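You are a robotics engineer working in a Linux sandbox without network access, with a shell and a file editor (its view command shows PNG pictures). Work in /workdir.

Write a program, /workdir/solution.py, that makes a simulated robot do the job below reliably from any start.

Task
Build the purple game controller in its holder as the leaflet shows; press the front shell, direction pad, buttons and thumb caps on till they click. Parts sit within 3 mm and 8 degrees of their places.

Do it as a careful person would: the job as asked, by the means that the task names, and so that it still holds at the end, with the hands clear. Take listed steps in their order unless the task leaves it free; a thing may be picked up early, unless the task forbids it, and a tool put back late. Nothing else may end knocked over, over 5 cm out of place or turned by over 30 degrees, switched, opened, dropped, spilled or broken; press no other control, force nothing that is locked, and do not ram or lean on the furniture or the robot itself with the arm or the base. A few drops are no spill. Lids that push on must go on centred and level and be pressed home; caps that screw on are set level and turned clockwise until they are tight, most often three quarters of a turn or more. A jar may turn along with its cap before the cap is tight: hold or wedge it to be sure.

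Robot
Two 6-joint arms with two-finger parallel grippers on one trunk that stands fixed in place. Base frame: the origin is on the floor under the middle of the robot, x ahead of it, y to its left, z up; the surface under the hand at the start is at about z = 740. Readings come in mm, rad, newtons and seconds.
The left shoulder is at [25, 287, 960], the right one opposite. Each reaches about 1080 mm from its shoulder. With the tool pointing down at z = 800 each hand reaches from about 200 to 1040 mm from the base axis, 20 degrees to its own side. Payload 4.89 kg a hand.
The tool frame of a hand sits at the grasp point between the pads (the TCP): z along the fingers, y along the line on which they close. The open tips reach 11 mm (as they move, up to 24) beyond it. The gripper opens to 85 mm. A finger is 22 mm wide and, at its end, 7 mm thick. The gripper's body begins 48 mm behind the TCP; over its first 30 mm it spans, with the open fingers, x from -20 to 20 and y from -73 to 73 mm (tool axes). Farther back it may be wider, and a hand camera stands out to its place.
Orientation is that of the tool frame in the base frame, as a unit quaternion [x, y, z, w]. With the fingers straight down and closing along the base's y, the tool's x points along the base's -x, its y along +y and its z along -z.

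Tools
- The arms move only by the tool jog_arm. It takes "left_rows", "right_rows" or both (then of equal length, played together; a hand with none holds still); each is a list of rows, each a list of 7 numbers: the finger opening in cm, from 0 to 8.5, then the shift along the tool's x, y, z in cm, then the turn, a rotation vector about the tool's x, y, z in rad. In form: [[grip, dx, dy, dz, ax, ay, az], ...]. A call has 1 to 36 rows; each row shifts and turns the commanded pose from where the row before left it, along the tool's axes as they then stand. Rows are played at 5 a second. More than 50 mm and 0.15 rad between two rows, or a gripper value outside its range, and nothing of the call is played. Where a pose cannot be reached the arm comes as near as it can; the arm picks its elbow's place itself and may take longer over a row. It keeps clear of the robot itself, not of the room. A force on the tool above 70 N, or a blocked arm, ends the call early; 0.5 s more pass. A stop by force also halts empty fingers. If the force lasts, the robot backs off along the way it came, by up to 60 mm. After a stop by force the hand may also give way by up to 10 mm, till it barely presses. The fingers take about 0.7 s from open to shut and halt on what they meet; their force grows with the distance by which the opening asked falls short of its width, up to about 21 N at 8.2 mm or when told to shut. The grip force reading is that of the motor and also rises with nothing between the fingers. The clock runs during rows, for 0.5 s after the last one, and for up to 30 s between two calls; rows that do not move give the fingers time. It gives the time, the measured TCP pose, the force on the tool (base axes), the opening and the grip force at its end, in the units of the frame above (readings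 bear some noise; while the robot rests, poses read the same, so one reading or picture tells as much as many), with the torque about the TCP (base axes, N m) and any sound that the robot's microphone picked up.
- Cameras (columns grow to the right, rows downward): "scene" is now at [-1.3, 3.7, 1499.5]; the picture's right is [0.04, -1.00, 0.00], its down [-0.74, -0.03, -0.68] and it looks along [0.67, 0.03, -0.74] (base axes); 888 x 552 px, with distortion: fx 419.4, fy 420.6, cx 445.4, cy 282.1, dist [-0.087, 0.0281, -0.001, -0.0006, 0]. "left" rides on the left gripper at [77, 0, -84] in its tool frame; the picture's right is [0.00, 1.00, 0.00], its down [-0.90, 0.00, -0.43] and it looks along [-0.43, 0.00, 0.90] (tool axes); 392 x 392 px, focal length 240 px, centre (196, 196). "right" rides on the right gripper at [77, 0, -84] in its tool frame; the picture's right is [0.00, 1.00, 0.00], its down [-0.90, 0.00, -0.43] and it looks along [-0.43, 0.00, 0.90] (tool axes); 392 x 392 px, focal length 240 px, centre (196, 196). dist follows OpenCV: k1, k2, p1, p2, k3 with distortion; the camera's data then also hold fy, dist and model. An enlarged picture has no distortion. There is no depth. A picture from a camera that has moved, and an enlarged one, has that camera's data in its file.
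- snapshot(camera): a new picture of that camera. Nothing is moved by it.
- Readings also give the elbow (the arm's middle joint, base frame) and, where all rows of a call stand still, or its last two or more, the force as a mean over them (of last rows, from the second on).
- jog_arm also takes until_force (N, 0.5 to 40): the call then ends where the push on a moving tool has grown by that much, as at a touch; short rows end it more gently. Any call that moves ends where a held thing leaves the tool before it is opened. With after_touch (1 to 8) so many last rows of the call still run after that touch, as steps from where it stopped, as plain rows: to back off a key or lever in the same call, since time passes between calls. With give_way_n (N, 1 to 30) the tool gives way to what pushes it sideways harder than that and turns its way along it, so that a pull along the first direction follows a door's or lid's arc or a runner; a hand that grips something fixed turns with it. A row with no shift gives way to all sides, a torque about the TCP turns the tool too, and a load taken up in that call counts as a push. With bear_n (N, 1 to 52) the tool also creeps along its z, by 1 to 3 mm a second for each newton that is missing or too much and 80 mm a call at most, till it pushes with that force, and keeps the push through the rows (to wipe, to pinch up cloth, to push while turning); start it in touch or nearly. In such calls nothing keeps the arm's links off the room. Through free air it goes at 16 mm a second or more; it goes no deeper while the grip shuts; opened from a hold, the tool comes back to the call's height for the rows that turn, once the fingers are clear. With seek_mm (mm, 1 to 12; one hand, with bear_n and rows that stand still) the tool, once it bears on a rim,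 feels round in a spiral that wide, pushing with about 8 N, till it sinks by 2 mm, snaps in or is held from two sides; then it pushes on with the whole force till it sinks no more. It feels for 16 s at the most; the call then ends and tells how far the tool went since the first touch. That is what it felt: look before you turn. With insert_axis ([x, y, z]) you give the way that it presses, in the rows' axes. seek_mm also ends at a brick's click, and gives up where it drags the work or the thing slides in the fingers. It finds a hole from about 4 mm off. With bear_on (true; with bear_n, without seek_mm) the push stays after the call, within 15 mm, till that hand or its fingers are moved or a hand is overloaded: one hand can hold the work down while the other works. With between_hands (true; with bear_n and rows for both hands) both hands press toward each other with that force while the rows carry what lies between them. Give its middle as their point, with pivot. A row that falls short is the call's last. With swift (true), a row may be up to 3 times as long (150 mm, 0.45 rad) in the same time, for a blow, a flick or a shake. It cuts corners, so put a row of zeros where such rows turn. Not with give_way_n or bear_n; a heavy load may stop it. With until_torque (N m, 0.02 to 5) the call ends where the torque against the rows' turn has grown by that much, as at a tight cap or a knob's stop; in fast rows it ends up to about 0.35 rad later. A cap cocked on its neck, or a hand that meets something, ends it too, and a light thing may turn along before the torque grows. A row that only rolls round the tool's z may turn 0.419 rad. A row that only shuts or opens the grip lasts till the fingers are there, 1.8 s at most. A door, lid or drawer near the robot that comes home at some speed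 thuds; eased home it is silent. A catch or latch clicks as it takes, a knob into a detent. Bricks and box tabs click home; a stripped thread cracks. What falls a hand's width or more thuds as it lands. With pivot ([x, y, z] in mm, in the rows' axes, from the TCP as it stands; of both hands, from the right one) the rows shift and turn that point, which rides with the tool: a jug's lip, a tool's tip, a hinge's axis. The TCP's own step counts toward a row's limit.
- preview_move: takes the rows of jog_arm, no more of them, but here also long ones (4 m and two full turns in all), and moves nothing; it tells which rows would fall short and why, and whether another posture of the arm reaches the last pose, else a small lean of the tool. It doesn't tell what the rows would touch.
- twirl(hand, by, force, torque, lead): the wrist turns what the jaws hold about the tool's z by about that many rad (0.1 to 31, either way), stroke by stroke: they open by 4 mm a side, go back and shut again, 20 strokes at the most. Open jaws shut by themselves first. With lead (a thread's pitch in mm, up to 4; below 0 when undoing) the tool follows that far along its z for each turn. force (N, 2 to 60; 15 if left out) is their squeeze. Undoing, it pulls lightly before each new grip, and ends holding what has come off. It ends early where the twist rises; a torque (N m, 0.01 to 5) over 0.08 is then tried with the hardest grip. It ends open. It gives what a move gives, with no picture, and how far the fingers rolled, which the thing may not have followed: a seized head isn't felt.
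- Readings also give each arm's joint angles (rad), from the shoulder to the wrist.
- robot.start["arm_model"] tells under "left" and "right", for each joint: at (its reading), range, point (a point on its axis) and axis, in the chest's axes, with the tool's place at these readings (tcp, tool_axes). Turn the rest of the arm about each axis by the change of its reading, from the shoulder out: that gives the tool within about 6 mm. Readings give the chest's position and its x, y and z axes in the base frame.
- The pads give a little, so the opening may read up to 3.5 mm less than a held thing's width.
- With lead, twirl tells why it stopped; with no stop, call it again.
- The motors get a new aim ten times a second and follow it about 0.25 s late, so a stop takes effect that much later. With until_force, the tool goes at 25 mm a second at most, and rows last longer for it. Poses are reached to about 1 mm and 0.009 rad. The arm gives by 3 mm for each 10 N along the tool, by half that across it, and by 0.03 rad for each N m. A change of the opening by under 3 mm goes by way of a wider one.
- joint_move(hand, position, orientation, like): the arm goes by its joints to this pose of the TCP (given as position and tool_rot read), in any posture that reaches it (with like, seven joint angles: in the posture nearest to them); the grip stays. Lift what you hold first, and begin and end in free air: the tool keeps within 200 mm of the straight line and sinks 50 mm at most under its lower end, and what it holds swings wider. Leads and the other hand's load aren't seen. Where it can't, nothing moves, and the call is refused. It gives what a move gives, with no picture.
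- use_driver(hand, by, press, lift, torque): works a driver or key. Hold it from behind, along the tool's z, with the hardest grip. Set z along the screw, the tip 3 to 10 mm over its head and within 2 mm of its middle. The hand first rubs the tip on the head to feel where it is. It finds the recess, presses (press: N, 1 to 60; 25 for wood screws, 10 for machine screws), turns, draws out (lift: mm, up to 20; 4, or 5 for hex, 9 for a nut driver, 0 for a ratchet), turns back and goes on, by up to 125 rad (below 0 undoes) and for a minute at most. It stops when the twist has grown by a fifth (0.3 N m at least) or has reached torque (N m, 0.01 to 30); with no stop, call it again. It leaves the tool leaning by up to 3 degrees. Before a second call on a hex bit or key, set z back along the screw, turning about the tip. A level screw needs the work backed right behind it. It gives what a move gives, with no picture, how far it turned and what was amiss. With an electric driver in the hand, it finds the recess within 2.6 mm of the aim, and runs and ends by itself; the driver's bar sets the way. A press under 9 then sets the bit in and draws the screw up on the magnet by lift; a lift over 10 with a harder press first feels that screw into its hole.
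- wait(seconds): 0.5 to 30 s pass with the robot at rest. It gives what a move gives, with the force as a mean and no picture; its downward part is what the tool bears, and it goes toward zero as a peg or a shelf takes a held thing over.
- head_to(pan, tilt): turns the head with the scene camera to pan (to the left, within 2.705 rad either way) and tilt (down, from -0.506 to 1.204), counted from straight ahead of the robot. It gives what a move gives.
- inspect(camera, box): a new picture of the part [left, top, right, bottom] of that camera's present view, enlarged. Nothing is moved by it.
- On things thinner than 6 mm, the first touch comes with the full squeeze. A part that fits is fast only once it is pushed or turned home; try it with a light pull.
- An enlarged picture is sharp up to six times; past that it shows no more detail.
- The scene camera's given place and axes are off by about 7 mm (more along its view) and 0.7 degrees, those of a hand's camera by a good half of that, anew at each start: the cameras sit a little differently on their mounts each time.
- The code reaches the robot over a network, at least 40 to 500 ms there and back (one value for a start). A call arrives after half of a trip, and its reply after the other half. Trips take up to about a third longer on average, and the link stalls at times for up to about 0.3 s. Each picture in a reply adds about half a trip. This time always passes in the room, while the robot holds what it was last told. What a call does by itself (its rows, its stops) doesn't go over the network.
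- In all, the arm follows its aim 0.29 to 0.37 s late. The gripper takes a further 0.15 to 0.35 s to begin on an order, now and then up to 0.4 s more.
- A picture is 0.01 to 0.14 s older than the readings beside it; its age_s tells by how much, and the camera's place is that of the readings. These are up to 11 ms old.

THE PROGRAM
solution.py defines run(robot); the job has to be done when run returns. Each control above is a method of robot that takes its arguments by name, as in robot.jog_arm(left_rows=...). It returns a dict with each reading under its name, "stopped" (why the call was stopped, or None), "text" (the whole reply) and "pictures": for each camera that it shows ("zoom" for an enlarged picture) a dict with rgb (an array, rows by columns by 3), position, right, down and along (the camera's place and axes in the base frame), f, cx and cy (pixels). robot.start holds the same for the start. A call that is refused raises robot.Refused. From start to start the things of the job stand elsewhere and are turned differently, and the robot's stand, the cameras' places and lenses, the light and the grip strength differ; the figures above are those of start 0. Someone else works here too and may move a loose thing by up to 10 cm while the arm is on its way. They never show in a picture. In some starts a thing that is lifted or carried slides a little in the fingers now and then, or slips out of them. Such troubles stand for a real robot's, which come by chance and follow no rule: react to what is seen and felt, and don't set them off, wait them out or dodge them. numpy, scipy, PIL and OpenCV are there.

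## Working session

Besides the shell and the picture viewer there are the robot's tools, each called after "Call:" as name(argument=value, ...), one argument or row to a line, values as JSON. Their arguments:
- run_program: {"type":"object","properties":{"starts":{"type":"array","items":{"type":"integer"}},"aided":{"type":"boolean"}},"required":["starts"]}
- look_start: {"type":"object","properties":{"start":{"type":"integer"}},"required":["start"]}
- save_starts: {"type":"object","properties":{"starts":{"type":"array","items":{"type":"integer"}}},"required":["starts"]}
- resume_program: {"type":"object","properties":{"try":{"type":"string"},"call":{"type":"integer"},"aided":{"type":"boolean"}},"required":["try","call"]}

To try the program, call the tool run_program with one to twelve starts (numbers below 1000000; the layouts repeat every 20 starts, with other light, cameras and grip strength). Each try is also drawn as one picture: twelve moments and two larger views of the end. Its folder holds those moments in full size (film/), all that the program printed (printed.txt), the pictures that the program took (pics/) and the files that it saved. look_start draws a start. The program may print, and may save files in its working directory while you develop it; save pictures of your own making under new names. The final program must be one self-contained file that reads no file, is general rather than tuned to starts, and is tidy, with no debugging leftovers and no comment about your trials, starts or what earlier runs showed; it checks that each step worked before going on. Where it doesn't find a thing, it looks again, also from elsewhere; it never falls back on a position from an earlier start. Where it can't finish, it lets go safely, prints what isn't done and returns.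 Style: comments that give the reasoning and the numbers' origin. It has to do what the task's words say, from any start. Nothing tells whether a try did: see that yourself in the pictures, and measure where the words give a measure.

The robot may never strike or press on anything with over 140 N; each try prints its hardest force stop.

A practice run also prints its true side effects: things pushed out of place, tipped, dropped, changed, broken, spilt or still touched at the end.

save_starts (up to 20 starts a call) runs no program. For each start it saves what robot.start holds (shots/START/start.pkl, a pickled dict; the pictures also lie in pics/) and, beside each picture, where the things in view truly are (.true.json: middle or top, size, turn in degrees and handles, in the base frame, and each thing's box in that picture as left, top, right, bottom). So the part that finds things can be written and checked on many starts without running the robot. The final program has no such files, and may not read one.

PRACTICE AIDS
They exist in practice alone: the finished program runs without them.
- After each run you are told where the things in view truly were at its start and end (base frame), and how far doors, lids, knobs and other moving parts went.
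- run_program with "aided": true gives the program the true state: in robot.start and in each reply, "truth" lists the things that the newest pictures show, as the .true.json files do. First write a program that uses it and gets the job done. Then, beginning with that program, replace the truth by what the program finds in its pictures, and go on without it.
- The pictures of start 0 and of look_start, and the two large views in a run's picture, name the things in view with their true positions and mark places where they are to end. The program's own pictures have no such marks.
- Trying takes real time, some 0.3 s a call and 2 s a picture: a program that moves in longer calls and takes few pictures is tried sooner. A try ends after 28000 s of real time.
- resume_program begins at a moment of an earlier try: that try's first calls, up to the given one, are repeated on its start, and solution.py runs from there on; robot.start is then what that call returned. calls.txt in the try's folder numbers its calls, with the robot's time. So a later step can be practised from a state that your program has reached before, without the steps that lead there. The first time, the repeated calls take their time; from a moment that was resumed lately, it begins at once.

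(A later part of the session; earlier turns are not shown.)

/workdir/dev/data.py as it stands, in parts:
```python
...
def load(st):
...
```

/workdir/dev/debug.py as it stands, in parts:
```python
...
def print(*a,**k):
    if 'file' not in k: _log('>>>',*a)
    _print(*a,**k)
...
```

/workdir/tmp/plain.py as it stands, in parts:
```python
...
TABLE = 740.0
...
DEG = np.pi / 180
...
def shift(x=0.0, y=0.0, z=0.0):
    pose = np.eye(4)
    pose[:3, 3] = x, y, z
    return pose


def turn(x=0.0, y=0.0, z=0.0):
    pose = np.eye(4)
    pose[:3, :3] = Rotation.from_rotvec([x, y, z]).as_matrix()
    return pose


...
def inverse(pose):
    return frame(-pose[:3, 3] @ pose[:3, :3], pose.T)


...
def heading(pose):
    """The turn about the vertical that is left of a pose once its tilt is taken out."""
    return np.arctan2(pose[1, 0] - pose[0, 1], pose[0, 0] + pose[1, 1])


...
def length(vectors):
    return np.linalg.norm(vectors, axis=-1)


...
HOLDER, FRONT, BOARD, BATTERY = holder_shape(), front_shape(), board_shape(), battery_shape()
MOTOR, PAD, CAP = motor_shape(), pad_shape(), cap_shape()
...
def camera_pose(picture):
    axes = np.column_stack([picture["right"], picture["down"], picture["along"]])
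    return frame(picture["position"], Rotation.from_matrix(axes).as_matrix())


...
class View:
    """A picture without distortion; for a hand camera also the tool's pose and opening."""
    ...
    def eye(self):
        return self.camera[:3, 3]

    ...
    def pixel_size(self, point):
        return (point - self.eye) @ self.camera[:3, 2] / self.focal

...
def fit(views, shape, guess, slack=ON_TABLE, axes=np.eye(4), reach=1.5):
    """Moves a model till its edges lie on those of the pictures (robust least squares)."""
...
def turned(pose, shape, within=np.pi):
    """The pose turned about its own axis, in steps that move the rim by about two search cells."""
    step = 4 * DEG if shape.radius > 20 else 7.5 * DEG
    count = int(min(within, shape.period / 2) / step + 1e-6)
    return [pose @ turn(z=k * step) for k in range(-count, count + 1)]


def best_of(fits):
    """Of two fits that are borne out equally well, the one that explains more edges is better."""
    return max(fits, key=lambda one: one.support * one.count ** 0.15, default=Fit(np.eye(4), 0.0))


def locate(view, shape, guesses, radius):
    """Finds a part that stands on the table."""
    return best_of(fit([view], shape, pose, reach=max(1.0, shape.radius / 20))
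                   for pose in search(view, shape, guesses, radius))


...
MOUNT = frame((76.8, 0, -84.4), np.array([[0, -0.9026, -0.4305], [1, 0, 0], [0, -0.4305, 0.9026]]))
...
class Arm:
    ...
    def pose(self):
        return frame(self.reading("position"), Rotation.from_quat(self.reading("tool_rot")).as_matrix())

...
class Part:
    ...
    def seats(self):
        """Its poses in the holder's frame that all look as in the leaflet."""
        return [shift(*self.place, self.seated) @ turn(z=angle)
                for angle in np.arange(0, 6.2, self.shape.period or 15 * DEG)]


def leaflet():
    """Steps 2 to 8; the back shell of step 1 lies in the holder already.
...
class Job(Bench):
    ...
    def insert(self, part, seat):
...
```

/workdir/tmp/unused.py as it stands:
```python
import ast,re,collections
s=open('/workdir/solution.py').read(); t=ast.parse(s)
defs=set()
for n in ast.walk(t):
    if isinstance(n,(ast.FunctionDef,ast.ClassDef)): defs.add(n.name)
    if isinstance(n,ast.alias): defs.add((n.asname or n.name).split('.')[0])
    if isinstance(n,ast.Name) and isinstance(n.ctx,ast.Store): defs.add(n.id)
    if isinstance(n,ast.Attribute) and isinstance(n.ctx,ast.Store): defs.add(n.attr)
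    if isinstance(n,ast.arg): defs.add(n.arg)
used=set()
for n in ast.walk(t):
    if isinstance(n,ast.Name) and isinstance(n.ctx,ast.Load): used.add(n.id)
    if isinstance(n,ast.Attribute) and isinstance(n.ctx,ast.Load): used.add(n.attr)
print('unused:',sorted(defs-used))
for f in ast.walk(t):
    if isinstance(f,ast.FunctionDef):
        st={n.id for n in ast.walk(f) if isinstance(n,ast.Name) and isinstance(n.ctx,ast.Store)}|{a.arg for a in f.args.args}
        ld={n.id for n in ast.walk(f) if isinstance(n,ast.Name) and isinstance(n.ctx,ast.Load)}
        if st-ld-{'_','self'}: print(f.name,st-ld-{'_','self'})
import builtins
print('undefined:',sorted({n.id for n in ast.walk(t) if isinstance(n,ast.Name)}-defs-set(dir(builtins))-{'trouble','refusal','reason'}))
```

Call:
run_program(
  starts=[48303,91207,130448,275511,366073,412894,590135,641778,733369,905620],
)

```text
start 48303: the program ran to its end; ended at 618 s after 359 calls; force stops 0; side effects: none; picture: runs/031_start48303/film.png
truly, at the start (base frame, mm): rumble motor middle [468.0, 101.0, 752.0], turned 130.0 degrees; rumble motor middle [396.0, 201.0, 752.0], turned 81.0 degrees; battery pack middle [775.0, 3.0, 744.0], turned -67.0 degrees; stick board middle [553.0, -132.0, 758.0], turned 15.0 degrees; purple front shell middle [746.0, -188.0, 748.0], turned -86.0 degrees; white thumb cap middle [721.0, 186.0, 749.0], turned -67.0 degrees; white thumb cap middle [674.0, 205.0, 749.0], turned -68.0 degrees; direction pad middle [548.0, 184.0, 747.0], turned -97.0 degrees; orange face button middle [531.0, 264.0, 747.0], turned -57.0 degrees; teal face button middle [499.0, 52.0, 747.0], turned -68.0 degrees; pink face button middle [599.0, 188.0, 747.0], turned -66.0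 degrees; yellow face button middle [488.0, 3.0, 747.0], turned 63.0 degrees; white face button middle [638.0, 185.0, 747.0], turned -62.0 degrees; board rest middle [515.0, -126.0, 747.0], turned -112.0 degrees; shaft cover middle [645.0, 405.0, 764.0], turned -90.0 degrees; dust washer middle [581.0, 405.0, 761.0], turned -90.0 degrees
truly, at the end (base frame, mm): rumble motor middle [617.0, 115.0, 762.0], turned -86.0 degrees; battery pack middle [664.0, 50.0, 752.0], turned -90.0 degrees; stick board middle [664.0, 50.0, 769.0], turned -90.0 degrees; purple front shell middle [647.0, 50.0, 771.0], turned -90.0 degrees; white thumb cap middle [653.0, 27.0, 782.0], turned -78.0 degrees; white thumb cap middle [653.0, 73.0, 782.0], turned -69.0 degrees; direction pad middle [670.0, 99.0, 776.0], turned -90.0 degrees; orange face button middle [683.0, 1.0, 776.0], turned -54.0 degrees; teal face button middle [670.0, -11.0, 776.0], turned -78.0 degrees; pink face button middle [658.0, 1.0, 776.0], turned -72.0 degrees; yellow face button middle [670.0, 14.0, 776.0], turned -16.0 degrees; white face button middle [676.0, 50.0, 776.0], turned -65.0 degrees; dust washer middle [581.0, 405.0, 761.0], turned -90.0 degrees; arcade stick case middle [645.0, 590.0, 783.0], turned -90.0 degrees; shaft cover middle [645.0, 405.0, 764.0], turned -90.0 degrees; peg stand middle [645.0, 405.0, 751.0], turned -90.0 degrees
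finding the holder: done
left motor: done
right motor: done
battery: done
board: done
front shell: done
direction pad: done
white button: done
yellow button: done
pink button: done
teal button: done
orange button: done
left thumb cap: done
right thumb cap: done
making sure that nothing has come off: done
taking the hands away: done

start 91207: the program ran to its end; ended at 623 s after 371 calls; force stops 0; side effects: none; picture: runs/031_start91207/film.png
truly, at the start (base frame, mm): rumble motor middle [519.0, 38.0, 752.0], turned 97.0 degrees; rumble motor middle [808.0, -56.0, 752.0], turned 18.0 degrees; battery pack middle [793.0, 45.0, 744.0], turned 129.0 degrees; stick board middle [474.0, -127.0, 759.0], turned 128.0 degrees; purple front shell middle [738.0, -321.0, 748.0], turned -68.0 degrees; white thumb cap middle [726.0, 81.0, 749.0], turned -88.0 degrees; white thumb cap middle [657.0, 33.0, 749.0], turned -107.0 degrees; direction pad middle [600.0, 49.0, 747.0], turned -85.0 degrees; orange face button middle [686.0, 107.0, 747.0], turned -102.0 degrees; teal face button middle [578.0, -74.0, 747.0], turned 175.0 degrees; pink face button middle [584.0, -134.0, 747.0], turned -94.0 degrees; yellow face button middle [500.0, -80.0, 747.0], turned 114.0 degrees; white face button middle [621.0, -9.0, 747.0], turned 98.0 degrees; dust washer middle [631.0, 255.0, 761.0], turned -90.0 degrees; shaft cover middle [695.0, 255.0, 764.0], turned -90.0 degrees; peg stand middle [695.0, 255.0, 751.0], turned -90.0 degrees
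truly, at the end (base frame, mm): rumble motor middle [666.0, -166.0, 762.0], turned -90.0 degrees; rumble motor middle [666.0, -35.0, 762.0], turned -89.0 degrees; stick board middle [713.0, -100.0, 769.0], turned -90.0 degrees; purple front shell middle [696.0, -100.0, 771.0], turned -90.0 degrees; white thumb cap middle [701.0, -77.0, 782.0], turned -88.0 degrees; white thumb cap middle [701.0, -123.0, 782.0], turned -166.0 degrees; direction pad middle [719.0, -51.0, 776.0], turned -90.0 degrees; orange face button middle [732.0, -149.0, 776.0], turned -106.0 degrees; teal face button middle [719.0, -162.0, 776.0], turned 111.0 degrees; pink face button middle [707.0, -149.0, 776.0], turned -156.0 degrees; yellow face button middle [719.0, -137.0, 776.0], turned 144.0 degrees; white face button middle [725.0, -100.0, 776.0], turned 102.0 degrees; arcade stick case middle [695.0, 440.0, 783.0], turned -90.0 degrees; dust washer middle [631.0, 255.0, 761.0], turned -90.0 degrees; board rest middle [536.0, -185.0, 747.0], turned -76.0 degrees
finding the holder: done
left motor: done
right motor: done
battery: done
board: done
front shell: done
direction pad: done
white button: done
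yellow button: the arm stopped in row 14 (right hand): the held thing left the tool; the commanded pose is now the measured one
yellow button: done
pink button: done
teal button: done
orange button: done
left thumb cap: done
right thumb cap: done
making sure that nothing has come off: done
taking the hands away: done

start 130448: the program ran to its end; ended at 706 s after 465 calls; force stops 0; side effects: none; picture: runs/031_start130448/film.png
truly, at the start (base frame, mm): rumble motor middle [821.0, 75.0, 752.0], turned -21.0 degrees; rumble motor middle [536.0, -129.0, 752.0], turned -30.0 degrees; battery pack middle [826.0, -196.0, 744.0], turned 24.0 degrees; stick board middle [539.0, -232.0, 758.0], turned 66.0 degrees; purple front shell middle [766.0, -337.0, 748.0], turned 82.0 degrees; white thumb cap middle [799.0, -30.0, 749.0], turned -57.0 degrees; white thumb cap middle [681.0, 61.0, 749.0], turned -53.0 degrees; direction pad middle [604.0, 34.0, 747.0], turned -51.0 degrees; orange face button middle [692.0, 106.0, 747.0], turned -125.0 degrees; teal face button middle [642.0, -221.0, 747.0], turned -99.0 degrees; pink face button middle [566.0, -14.0, 747.0], turned -108.0 degrees; white face button middle [720.0, 43.0, 747.0], turned -62.0 degrees; dust washer middle [631.0, 255.0, 761.0], turned -90.0 degrees; shaft cover middle [695.0, 255.0, 764.0], turned -90.0 degrees; peg stand middle [695.0, 255.0, 751.0], turned -90.0 degrees; ball top middle [759.0, 255.0, 764.0], turned -90.0 degrees
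truly, at the end (base frame, mm): rumble motor middle [667.0, -165.0, 762.0], turned -94.0 degrees; rumble motor middle [667.0, -35.0, 762.0], turned -93.0 degrees; battery pack middle [713.0, -100.0, 752.0], turned -90.0 degrees; stick board middle [714.0, -100.0, 769.0], turned -90.0 degrees; purple front shell middle [696.0, -100.0, 771.0], turned -90.0 degrees; white thumb cap middle [702.0, -123.0, 782.0], turned -73.0 degrees; white thumb cap middle [703.0, -77.0, 782.0], turned -52.0 degrees; direction pad middle [720.0, -51.0, 776.0], turned -90.0 degrees; orange face button middle [732.0, -149.0, 776.0], turned -69.0 degrees; teal face button middle [719.0, -162.0, 776.0], turned -171.0 degrees; pink face button middle [707.0, -149.0, 776.0], turned -103.0 degrees; yellow face button middle [719.0, -137.0, 776.0], turned -105.0 degrees; white face button middle [726.0, -100.0, 776.0], turned -35.0 degrees; board rest middle [553.0, -305.0, 747.0], turned -109.0 degrees; arcade stick case middle [695.0, 440.0, 783.0], turned -90.0 degrees; dust washer middle [631.0, 255.0, 761.0], turned -90.0 degrees
finding the holder: done
left motor: the arm stopped in row 9 (left hand): the held thing left the tool; the commanded pose is now the measured one
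left motor: the arm stopped in row 9 (left hand): the held thing left the tool; the commanded pose is now the measured one
left motor: done
right motor: done
battery: done
board: done
front shell: done
direction pad: done
white button: done
yellow button: done
pink button: done
teal button: done
orange button: done
left thumb cap: done
right thumb cap: done
making sure that nothing has come off: done
taking the hands away: done

start 275511: the program ran to its end; ended at 683 s after 439 calls; force stops 0; side effects: none; picture: runs/031_start275511/film.png
truly, at the start (base frame, mm): rumble motor middle [394.0, 180.0, 752.0], turned -133.0 degrees; rumble motor middle [735.0, 199.0, 752.0], turned 124.0 degrees; battery pack middle [438.0, 37.0, 744.0], turned 27.0 degrees; stick board middle [523.0, 46.0, 758.0], turned 121.0 degrees; purple front shell middle [689.0, -215.0, 748.0], turned 75.0 degrees; white thumb cap middle [723.0, 145.0, 749.0], turned -71.0 degrees; white thumb cap middle [662.0, 247.0, 749.0], turned 65.0 degrees; direction pad middle [536.0, 147.0, 747.0], turned -102.0 degrees; orange face button middle [539.0, 209.0, 747.0], turned 39.0 degrees; teal face button middle [524.0, -38.0, 747.0], turned -85.0 degrees; pink face button middle [652.0, 161.0, 747.0], turned -102.0 degrees; yellow face button middle [548.0, -116.0, 747.0], turned -86.0 degrees; dust washer middle [581.0, 355.0, 761.0], turned -90.0 degrees; shaft cover middle [645.0, 355.0, 764.0], turned -90.0 degrees; peg stand middle [645.0, 355.0, 751.0], turned -90.0 degrees; ball top middle [709.0, 355.0, 764.0], turned -90.0 degrees
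truly, at the end (base frame, mm): rumble motor middle [618.0, -64.0, 762.0], turned -86.0 degrees; stick board middle [664.0, 1.0, 769.0], turned -89.0 degrees; purple front shell middle [647.0, 1.0, 771.0], turned -90.0 degrees; white thumb cap middle [653.0, -22.0, 782.0], turned -73.0 degrees; white thumb cap middle [653.0, 24.0, 782.0], turned 66.0 degrees; direction pad middle [670.0, 50.0, 776.0], turned -180.0 degrees; orange face button middle [683.0, -48.0, 776.0], turned 47.0 degrees; teal face button middle [671.0, -61.0, 776.0], turned -81.0 degrees; pink face button middle [658.0, -48.0, 776.0], turned -106.0 degrees; yellow face button middle [670.0, -36.0, 776.0], turned -51.0 degrees; white face button middle [676.0, 1.0, 776.0], turned -135.0 degrees; arcade stick case middle [645.0, 540.0, 783.0], turned -90.0 degrees; dust washer middle [581.0, 355.0, 761.0], turned -90.0 degrees; shaft cover middle [645.0, 355.0, 764.0], turned -90.0 degrees; peg stand middle [645.0, 355.0, 751.0], turned -90.0 degrees; ball top middle [709.0, 355.0, 764.0], turned -90.0 degrees
finding the holder: done
left motor: done
right motor: done
battery: the fingers stand at 32.1 mm, not at its 44.0 mm
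battery: the arm stopped in row 1 (left hand): the held thing left the tool; the commanded pose is now the measured one
battery: done
board: done
front shell: the arm stopped in row 2 (right hand): the held thing left the tool; the commanded pose is now the measured one
front shell: done
direction pad: done
white button: done
yellow button: done
pink button: done
teal button: done
orange button: done
left thumb cap: done
right thumb cap: done
making sure that nothing has come off: done
taking the hands away: done

start 366073: the program ran to its end; ended at 619 s after 410 calls; force stops 0; side effects: none; picture: runs/031_start366073/film.png
truly, at the start (base frame, mm): rumble motor middle [605.0, 301.0, 752.0], turned 1.0 degrees; rumble motor middle [521.0, 106.0, 752.0], turned 131.0 degrees; battery pack middle [528.0, -33.0, 744.0], turned 124.0 degrees; stick board middle [525.0, -34.0, 759.0], turned 180.0 degrees; purple front shell middle [745.0, -124.0, 748.0], turned -170.0 degrees; white thumb cap middle [693.0, 188.0, 749.0], turned -111.0 degrees; white thumb cap middle [746.0, 276.0, 749.0], turned -62.0 degrees; direction pad middle [581.0, 197.0, 747.0], turned 107.0 degrees; orange face button middle [528.0, 236.0, 747.0], turned -108.0 degrees; teal face button middle [554.0, 61.0, 747.0], turned 14.0 degrees; pink face button middle [654.0, 172.0, 747.0], turned 123.0 degrees; yellow face button middle [632.0, -80.0, 747.0], turned -85.0 degrees; white face button middle [587.0, 74.0, 747.0], turned -65.0 degrees; board rest middle [619.0, -150.0, 747.0], turned -90.0 degrees; dust washer middle [631.0, 405.0, 761.0], turned -90.0 degrees; shaft cover middle [695.0, 405.0, 764.0], turned -90.0 degrees
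truly, at the end (base frame, mm): rumble motor middle [667.0, -16.0, 762.0], turned -90.0 degrees; rumble motor middle [668.0, 115.0, 762.0], turned -89.0 degrees; stick board middle [715.0, 49.0, 769.0], turned -90.0 degrees; purple front shell middle [697.0, 50.0, 771.0], turned -90.0 degrees; white thumb cap middle [703.0, 26.0, 782.0], turned -109.0 degrees; white thumb cap middle [704.0, 72.0, 782.0], turned -63.0 degrees; direction pad middle [721.0, 98.0, 776.0], turned 90.0 degrees; orange face button middle [733.0, 0.0, 776.0], turned -105.0 degrees; teal face button middle [720.0, -12.0, 776.0], turned 16.0 degrees; pink face button middle [708.0, 0.0, 776.0], turned -167.0 degrees; yellow face button middle [720.0, 13.0, 776.0], turned -171.0 degrees; white face button middle [727.0, 49.0, 776.0], turned -99.0 degrees; dust washer middle [631.0, 405.0, 761.0], turned -90.0 degrees; arcade stick case middle [695.0, 590.0, 783.0], turned -90.0 degrees; shaft cover middle [695.0, 405.0, 764.0], turned -90.0 degrees; peg stand middle [695.0, 405.0, 751.0], turned -90.0 degrees
finding the holder: done
left motor: done
right motor: done
battery: done
board: done
front shell: done
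direction pad: done
white button: done
yellow button: done
pink button: done
teal button: done
orange button: the fingers stand at 0.2 mm, not at its 12.0 mm
orange button: done
left thumb cap: done
right thumb cap: done
making sure that nothing has come off: done
taking the hands away: done

start 412894: the program ran to its end; ended at 536 s after 364 calls; force stops 0; side effects: none; picture: runs/031_start412894/film.png
truly, at the start (base frame, mm): rumble motor middle [598.0, -198.0, 752.0], turned -112.0 degrees; rumble motor middle [554.0, 227.0, 752.0], turned 85.0 degrees; battery pack middle [838.0, 175.0, 744.0], turned -22.0 degrees; stick board middle [413.0, -212.0, 759.0], turned -11.0 degrees; purple front shell middle [682.0, -290.0, 748.0], turned -88.0 degrees; white thumb cap middle [756.0, -31.0, 749.0], turned -86.0 degrees; white thumb cap middle [699.0, 84.0, 749.0], turned -98.0 degrees; direction pad middle [482.0, -3.0, 747.0], turned 116.0 degrees; orange face button middle [688.0, 191.0, 747.0], turned -45.0 degrees; teal face button middle [543.0, -102.0, 747.0], turned -62.0 degrees; pink face button middle [578.0, 87.0, 747.0], turned -68.0 degrees; yellow face button middle [532.0, -186.0, 747.0], turned -86.0 degrees; white face button middle [540.0, -49.0, 747.0], turned -93.0 degrees; board rest middle [449.0, -197.0, 747.0], turned -102.0 degrees; dust washer middle [581.0, 305.0, 761.0], turned -90.0 degrees; shaft cover middle [645.0, 305.0, 764.0], turned -90.0 degrees
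truly, at the end (base frame, mm): rumble motor middle [616.0, 14.0, 762.0], turned -89.0 degrees; rumble motor middle [617.0, -115.0, 762.0], turned -89.0 degrees; battery pack middle [663.0, -50.0, 752.0], turned -90.0 degrees; stick board middle [664.0, -50.0, 769.0], turned -90.0 degrees; purple front shell middle [646.0, -50.0, 771.0], turned -89.0 degrees; white thumb cap middle [652.0, -73.0, 782.0], turned -84.0 degrees; white thumb cap middle [652.0, -27.0, 782.0], turned -39.0 degrees; direction pad middle [669.0, -1.0, 776.0], turned 91.0 degrees; orange face button middle [683.0, -99.0, 776.0], turned -44.0 degrees; teal face button middle [670.0, -111.0, 776.0], turned -84.0 degrees; pink face button middle [658.0, -99.0, 776.0], turned -75.0 degrees; yellow face button middle [670.0, -86.0, 776.0], turned -70.0 degrees; white face button middle [675.0, -50.0, 776.0], turned -104.0 degrees; arcade stick case middle [645.0, 490.0, 783.0], turned -90.0 degrees; dust washer middle [581.0, 305.0, 761.0], turned -90.0 degrees; shaft cover middle [645.0, 305.0, 764.0], turned -90.0 degrees
finding the holder: done
left motor: done
right motor: done
battery: done
board: done
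front shell: done
direction pad: done
white button: done
yellow button: done
pink button: done
teal button: done
orange button: done
left thumb cap: done
right thumb cap: done
making sure that nothing has come off: done
taking the hands away: done

start 590135: the program ran to its end; ended at 603 s after 394 calls; force stops 0; side effects: none; picture: runs/031_start590135/film.png
truly, at the start (base frame, mm): rumble motor middle [714.0, 135.0, 752.0], turned 142.0 degrees; rumble motor middle [744.0, -2.0, 752.0], turned -113.0 degrees; battery pack middle [483.0, -152.0, 744.0], turned -180.0 degrees; stick board middle [622.0, -381.0, 750.0], turned 96.0 degrees; purple front shell middle [737.0, -299.0, 748.0], turned -92.0 degrees; white thumb cap middle [594.0, 33.0, 749.0], turned -70.0 degrees; white thumb cap middle [552.0, 43.0, 749.0], turned -137.0 degrees; direction pad middle [480.0, -41.0, 747.0], turned -63.0 degrees; orange face button middle [652.0, 97.0, 747.0], turned -124.0 degrees; teal face button middle [653.0, -278.0, 747.0], turned 67.0 degrees; pink face button middle [539.0, -6.0, 747.0], turned -104.0 degrees; yellow face button middle [501.0, -238.0, 747.0], turned -62.0 degrees; white face button middle [536.0, -122.0, 747.0], turned -28.0 degrees; dust washer middle [581.0, 255.0, 761.0], turned -90.0 degrees; shaft cover middle [645.0, 255.0, 764.0], turned -90.0 degrees; board rest middle [569.0, -300.0, 747.0], turned -90.0 degrees
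truly, at the end (base frame, mm): rumble motor middle [618.0, -165.0, 762.0], turned -89.0 degrees; rumble motor middle [617.0, -35.0, 762.0], turned -92.0 degrees; battery pack middle [665.0, -99.0, 752.0], turned -90.0 degrees; stick board middle [665.0, -100.0, 769.0], turned -90.0 degrees; purple front shell middle [647.0, -100.0, 771.0], turned -89.0 degrees; white thumb cap middle [654.0, -123.0, 782.0], turned -132.0 degrees; white thumb cap middle [653.0, -77.0, 782.0], turned -136.0 degrees; direction pad middle [670.0, -50.0, 776.0], turned -89.0 degrees; orange face button middle [683.0, -148.0, 776.0], turned -128.0 degrees; teal face button middle [671.0, -161.0, 776.0], turned -16.0 degrees; pink face button middle [658.0, -149.0, 776.0], turned -106.0 degrees; yellow face button middle [671.0, -136.0, 776.0], turned -63.0 degrees; white face button middle [676.0, -99.0, 776.0], turned -75.0 degrees; arcade stick case middle [645.0, 440.0, 783.0], turned -90.0 degrees; board rest middle [569.0, -300.0, 747.0], turned -90.0 degrees; dust washer middle [581.0, 255.0, 761.0], turned -90.0 degrees
finding the holder: done
left motor: done
right motor: done
battery: done
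board: done
front shell: done
direction pad: it does not sit in the fingers as it should
direction pad: done
white button: done
yellow button: done
pink button: done
teal button: done
orange button: done
left thumb cap: done
right thumb cap: done
making sure that nothing has come off: done
taking the hands away: done

start 641778: the program ran to its end; ended at 557 s after 345 calls; force stops 0; side effects: none; picture: runs/031_start641778/film.png
truly, at the start (base frame, mm): rumble motor middle [892.0, 210.0, 752.0], turned 6.0 degrees; rumble motor middle [869.0, 330.0, 752.0], turned 156.0 degrees; battery pack middle [875.0, 36.0, 744.0], turned 4.0 degrees; stick board middle [682.0, -136.0, 764.0], turned -44.0 degrees; purple front shell middle [847.0, -114.0, 748.0], turned -93.0 degrees; white thumb cap middle [818.0, 245.0, 749.0], turned -80.0 degrees; white thumb cap middle [705.0, 278.0, 749.0], turned -61.0 degrees; direction pad middle [583.0, 120.0, 747.0], turned -123.0 degrees; orange face button middle [547.0, 187.0, 747.0], turned -88.0 degrees; teal face button middle [681.0, -31.0, 747.0], turned -91.0 degrees; pink face button middle [655.0, 163.0, 747.0], turned -109.0 degrees; yellow face button middle [605.0, 61.0, 747.0], turned -120.0 degrees; white face button middle [657.0, 199.0, 747.0], turned -116.0 degrees; dust washer middle [681.0, 455.0, 761.0], turned -90.0 degrees; shaft cover middle [745.0, 455.0, 764.0], turned -90.0 degrees; board rest middle [663.0, -101.0, 747.0], turned -60.0 degrees
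truly, at the end (base frame, mm): rumble motor middle [717.0, 34.0, 762.0], turned -87.0 degrees; stick board middle [764.0, 99.0, 769.0], turned -90.0 degrees; purple front shell middle [746.0, 99.0, 771.0], turned -90.0 degrees; white thumb cap middle [753.0, 122.0, 782.0], turned -78.0 degrees; white thumb cap middle [753.0, 76.0, 782.0], turned -61.0 degrees; direction pad middle [770.0, 148.0, 776.0], turned -90.0 degrees; orange face button middle [782.0, 50.0, 776.0], turned -86.0 degrees; teal face button middle [770.0, 38.0, 776.0], turned -122.0 degrees; pink face button middle [757.0, 50.0, 776.0], turned -104.0 degrees; yellow face button middle [770.0, 63.0, 776.0], turned -121.0 degrees; white face button middle [776.0, 99.0, 776.0], turned -53.0 degrees; dust washer middle [681.0, 455.0, 761.0], turned -90.0 degrees; shaft cover middle [745.0, 455.0, 764.0], turned -90.0 degrees; peg stand middle [745.0, 455.0, 751.0], turned -90.0 degrees; seam brush middle [705.0, -710.0, 753.0], turned 0.0 degrees; arcade stick case middle [745.0, 640.0, 783.0], turned -90.0 degrees
finding the holder: done
left motor: done
right motor: done
battery: done
board: done
front shell: done
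direction pad: done
white button: done
yellow button: done
pink button: done
teal button: done
orange button: done
left thumb cap: done
right thumb cap: done
making sure that nothing has come off: done
taking the hands away: done

start 733369: the program ran to its end; ended at 509 s after 361 calls; force stops 0; side effects: none; picture: runs/031_start733369/film.png
truly, at the start (base frame, mm): rumble motor middle [756.0, 182.0, 752.0], turned -117.0 degrees; rumble motor middle [422.0, 173.0, 752.0], turned 74.0 degrees; battery pack middle [817.0, 264.0, 744.0], turned -130.0 degrees; stick board middle [485.0, -273.0, 750.0], turned 32.0 degrees; purple front shell middle [730.0, -171.0, 748.0], turned -109.0 degrees; white thumb cap middle [688.0, 199.0, 749.0], turned -97.0 degrees; white thumb cap middle [671.0, 262.0, 749.0], turned -75.0 degrees; direction pad middle [532.0, 141.0, 747.0], turned -95.0 degrees; orange face button middle [567.0, 262.0, 747.0], turned -100.0 degrees; teal face button middle [511.0, 42.0, 747.0], turned 59.0 degrees; pink face button middle [512.0, 84.0, 747.0], turned -87.0 degrees; yellow face button middle [501.0, -40.0, 747.0], turned -64.0 degrees; white face button middle [546.0, 47.0, 747.0], turned -85.0 degrees; dust washer middle [581.0, 405.0, 761.0], turned -90.0 degrees; shaft cover middle [645.0, 405.0, 764.0], turned -90.0 degrees; peg stand middle [645.0, 405.0, 751.0], turned -90.0 degrees
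truly, at the end (base frame, mm): rumble motor middle [616.0, -14.0, 762.0], turned -92.0 degrees; rumble motor middle [616.0, 116.0, 762.0], turned -90.0 degrees; battery pack middle [663.0, 51.0, 752.0], turned -90.0 degrees; stick board middle [663.0, 51.0, 769.0], turned -91.0 degrees; purple front shell middle [646.0, 51.0, 771.0], turned -90.0 degrees; white thumb cap middle [651.0, 28.0, 782.0], turned -99.0 degrees; white thumb cap middle [652.0, 74.0, 782.0], turned -75.0 degrees; direction pad middle [669.0, 100.0, 776.0], turned -90.0 degrees; orange face button middle [682.0, 2.0, 776.0], turned -105.0 degrees; teal face button middle [669.0, -11.0, 776.0], turned 58.0 degrees; pink face button middle [657.0, 2.0, 776.0], turned -87.0 degrees; yellow face button middle [669.0, 14.0, 776.0], turned -67.0 degrees; white face button middle [675.0, 51.0, 776.0], turned -82.0 degrees; dust washer middle [581.0, 405.0, 761.0], turned -90.0 degrees; arcade stick case middle [645.0, 590.0, 783.0], turned -90.0 degrees; shaft cover middle [645.0, 405.0, 764.0], turned -90.0 degrees
finding the holder: done
left motor: done
right motor: done
battery: done
board: done
front shell: done
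direction pad: done
white button: done
yellow button: done
pink button: done
teal button: done
orange button: done
left thumb cap: done
right thumb cap: done
making sure that nothing has come off: done
taking the hands away: done

start 905620: the program ran to its end; ended at 522 s after 346 calls; force stops 0; side effects: none; picture: runs/031_start905620/film.png
truly, at the start (base frame, mm): rumble motor middle [762.0, 184.0, 752.0], turned 173.0 degrees; rumble motor middle [906.0, 193.0, 752.0], turned 151.0 degrees; battery pack middle [573.0, 214.0, 744.0], turned -30.0 degrees; stick board middle [628.0, -240.0, 750.0], turned -166.0 degrees; purple front shell middle [827.0, -258.0, 748.0], turned -94.0 degrees; white thumb cap middle [731.0, 95.0, 749.0], turned -82.0 degrees; white thumb cap middle [817.0, 103.0, 749.0], turned -64.0 degrees; direction pad middle [635.0, 57.0, 747.0], turned 98.0 degrees; orange face button middle [699.0, 133.0, 747.0], turned -79.0 degrees; teal face button middle [708.0, -166.0, 747.0], turned -102.0 degrees; pink face button middle [631.0, -36.0, 747.0], turned -49.0 degrees; yellow face button middle [631.0, -90.0, 747.0], turned -89.0 degrees; white face button middle [674.0, 1.0, 747.0], turned 160.0 degrees; dust washer middle [731.0, 305.0, 761.0], turned -90.0 degrees; shaft cover middle [795.0, 305.0, 764.0], turned -90.0 degrees; peg stand middle [795.0, 305.0, 751.0], turned -90.0 degrees
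truly, at the end (base frame, mm): rumble motor middle [767.0, -115.0, 762.0], turned -90.0 degrees; rumble motor middle [767.0, 15.0, 762.0], turned -87.0 degrees; battery pack middle [814.0, -50.0, 752.0], turned -90.0 degrees; stick board middle [814.0, -50.0, 769.0], turned -90.0 degrees; purple front shell middle [797.0, -50.0, 771.0], turned -90.0 degrees; white thumb cap middle [803.0, -27.0, 782.0], turned -80.0 degrees; white thumb cap middle [803.0, -73.0, 782.0], turned -64.0 degrees; direction pad middle [820.0, -1.0, 776.0], turned 90.0 degrees; orange face button middle [833.0, -99.0, 776.0], turned -74.0 degrees; teal face button middle [820.0, -111.0, 776.0], turned -54.0 degrees; pink face button middle [808.0, -99.0, 776.0], turned -44.0 degrees; yellow face button middle [820.0, -86.0, 776.0], turned -147.0 degrees; white face button middle [826.0, -50.0, 776.0], turned 166.0 degrees
finding the holder: done
left motor: done
right motor: done
battery: done
board: done
front shell: done
direction pad: done
white button: done
yellow button: done
pink button: done
teal button: done
orange button: done
left thumb cap: done
right thumb cap: done
making sure that nothing has come off: done
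taking the hands away: done
```

```bash
cd /workdir; timeout 550 python3 dev/verify2.py 031; grep -v ": done$" runs/029*/printed.txt runs/030*/printed.txt runs/031*/printed.txt | cut -c6-130; md5sum solution.py runs/031_start905620/solution.py; grep -n "open(\|pickle\|imwrite\|truth" solution.py; python3 tmp/unused.py
```

```text
_start130448 left motor 0.3mm -2.3 (0.68,0.79) | right motor 0.3mm -3.6 (0.73,0.74) | battery 0.6mm -0.2 (0.87,0.76) | board 0.4mm +0.1 (0.71,0.88)
_start275511 left motor 1.5mm -3.7 (0.80,0.74) | right motor 0.9mm +3.2 (0.73,0.76) | battery 0.8mm -0.1 (0.94,0.76) | board 0.3mm +0.0 (0.70,0.88)
_start366073 left motor 0.6mm +0.9 (0.93,0.82) | right motor 0.3mm +0.5 (0.93,0.76) | battery 0.4mm -0.2 (0.91,0.86) | board 0.3mm +0.0 (0.73,0.87)
_start412894 left motor 0.4mm +0.1 (0.94,0.80) | right motor 0.2mm +0.3 (0.93,0.80) | battery 0.3mm -0.3 (0.93,0.78) | board 0.5mm +0.3 (0.72,0.84)
1_start48303 left motor 0.1mm +3.9 (0.95,0.87) | right motor None | battery 0.3mm +0.0 (0.94,0.83) | board 0.2mm -0.0 (0.70,0.87)
_start590135 left motor 0.4mm -2.7 (0.95,0.78) | right motor 0.3mm +0.1 (0.95,0.79) | battery 0.4mm -0.0 (0.92,0.89) | board 0.5mm -0.0 (0.71,0.87)
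_start641778 left motor 0.1mm -1.5 (0.92,0.83) | right motor 0.4mm +3.0 (0.95,0.85) | battery 0.5mm +0.0 (0.92,0.74) | board 0.3mm +0.2 (0.71,0.89)
_start733369 left motor 0.1mm +0.0 (0.93,0.75) | right motor 0.7mm -1.0 (0.92,0.80) | battery 1.0mm +0.0 (0.91,0.75) | board 0.3mm +0.2 (0.72,0.86)
_start905620 left motor 0.4mm +3.4 (0.94,0.73) | right motor 0.5mm +0.3 (0.87,0.82) | battery 0.4mm +0.1 (0.91,0.73) | board 0.5mm +0.2 (0.71,0.90)
1_start91207 left motor 0.3mm +1.3 (0.93,0.83) | right motor None | battery 0.3mm -0.3 (0.89,0.88) | board 0.4mm +0.2 (0.70,0.90)
029_start205/printed.txt:battery: the fingers stand at 31.6 mm, not at its 44.0 mm
030_start217/printed.txt:front shell: it does not sit in the fingers as it should
030_start217/printed.txt:front shell: the arm stopped in row 6 (right hand): the held thing left the tool; the commanded pose
030_start219/printed.txt:board: it does not sit in the fingers as it should
031_start130448/printed.txt:left motor: the arm stopped in row 9 (left hand): the held thing left the tool; the commanded pos
031_start130448/printed.txt:left motor: the arm stopped in row 9 (left hand): the held thing left the tool; the commanded pos
031_start275511/printed.txt:battery: the fingers stand at 32.1 mm, not at its 44.0 mm
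031_start275511/printed.txt:battery: the arm stopped in row 1 (left hand): the held thing left the tool; the commanded pose i
031_start275511/printed.txt:front shell: the arm stopped in row 2 (right hand): the held thing left the tool; the commanded p
031_start366073/printed.txt:orange button: the fingers stand at 0.2 mm, not at its 12.0 mm
031_start590135/printed.txt:direction pad: it does not sit in the fingers as it should
031_start91207/printed.txt:yellow button: the arm stopped in row 14 (right hand): the held thing left the tool; the commanded
b8e64d353032e31a7ecb7c6323370eb4  solution.py
b8e64d353032e31a7ecb7c6323370eb4  runs/031_start905620/solution.py
unused: ['_', '__call__', 'run']
undefined: []
```

View /workdir/tmp/m.png

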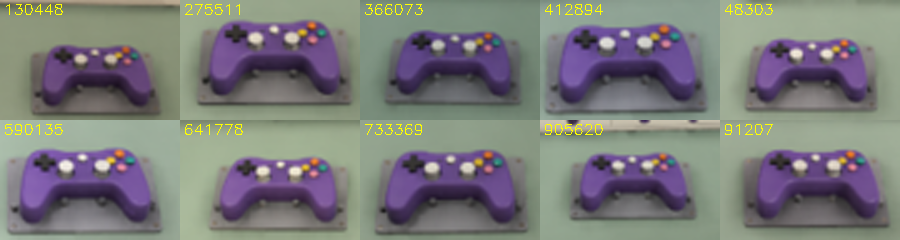

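```bash
cd /workdir && cat > tmp/mot.py <<'EOF'
import sys,glob,json,re; sys.path.insert(0,'/workdir/tmp')
from plain import *
num=lambda f:int(re.findall(r'(\d+)_zoom',f)[0])
H0=shift(646,50,TABLE)@turn(z=-np.pi/2); p=leaflet()[1]
for f in sorted(glob.glob('/workdir/runs/031_start48303/pics/*_zoom.png'),key=num):
    if not 88<num(f)<165: continue
    j=json.load(open(f[:-4]+'.json')); v=View(cv2.imread(f)[:,:,::-1].copy(),camera_pose(j),j['f'],(j['cx'],j['cy']))
    if v.eye[2]>1200 or v.pixel_size(H0[:3,3])*v.rgb.shape[1]<175: continue
    v.tool,v.opening=v.camera@inverse(MOUNT),50
    s=best_of(fit([v],HOLDER,locate(v,HOLDER,turned(shift(z=z)@H0,HOLDER,5*DEG),20).pose,np.array([20,20,10,.008,.008,.1]),reach=2) for z in range(-9,10,3))
    if s.support<0.6: continue
    g=s.pose@p.seats()[0]; m=locate(v,MOTOR,turned(g,MOTOR),4); o=inverse(g)@m.pose
    print(num(f),f'holder {s.support:.2f} motor {m.support:.2f} {length(o[:2,3]):.1f} mm {heading(o)/DEG:+.1f} deg')
EOF
python3 tmp/mot.py
```

```text
92 holder 0.95 motor 0.79 0.5 mm +3.0 deg
107 holder 0.78 motor 0.77 0.8 mm +1.7 deg
116 holder 0.94 motor 0.77 0.7 mm +1.9 deg
153 holder 0.70 motor 0.63 0.5 mm +2.6 deg
```

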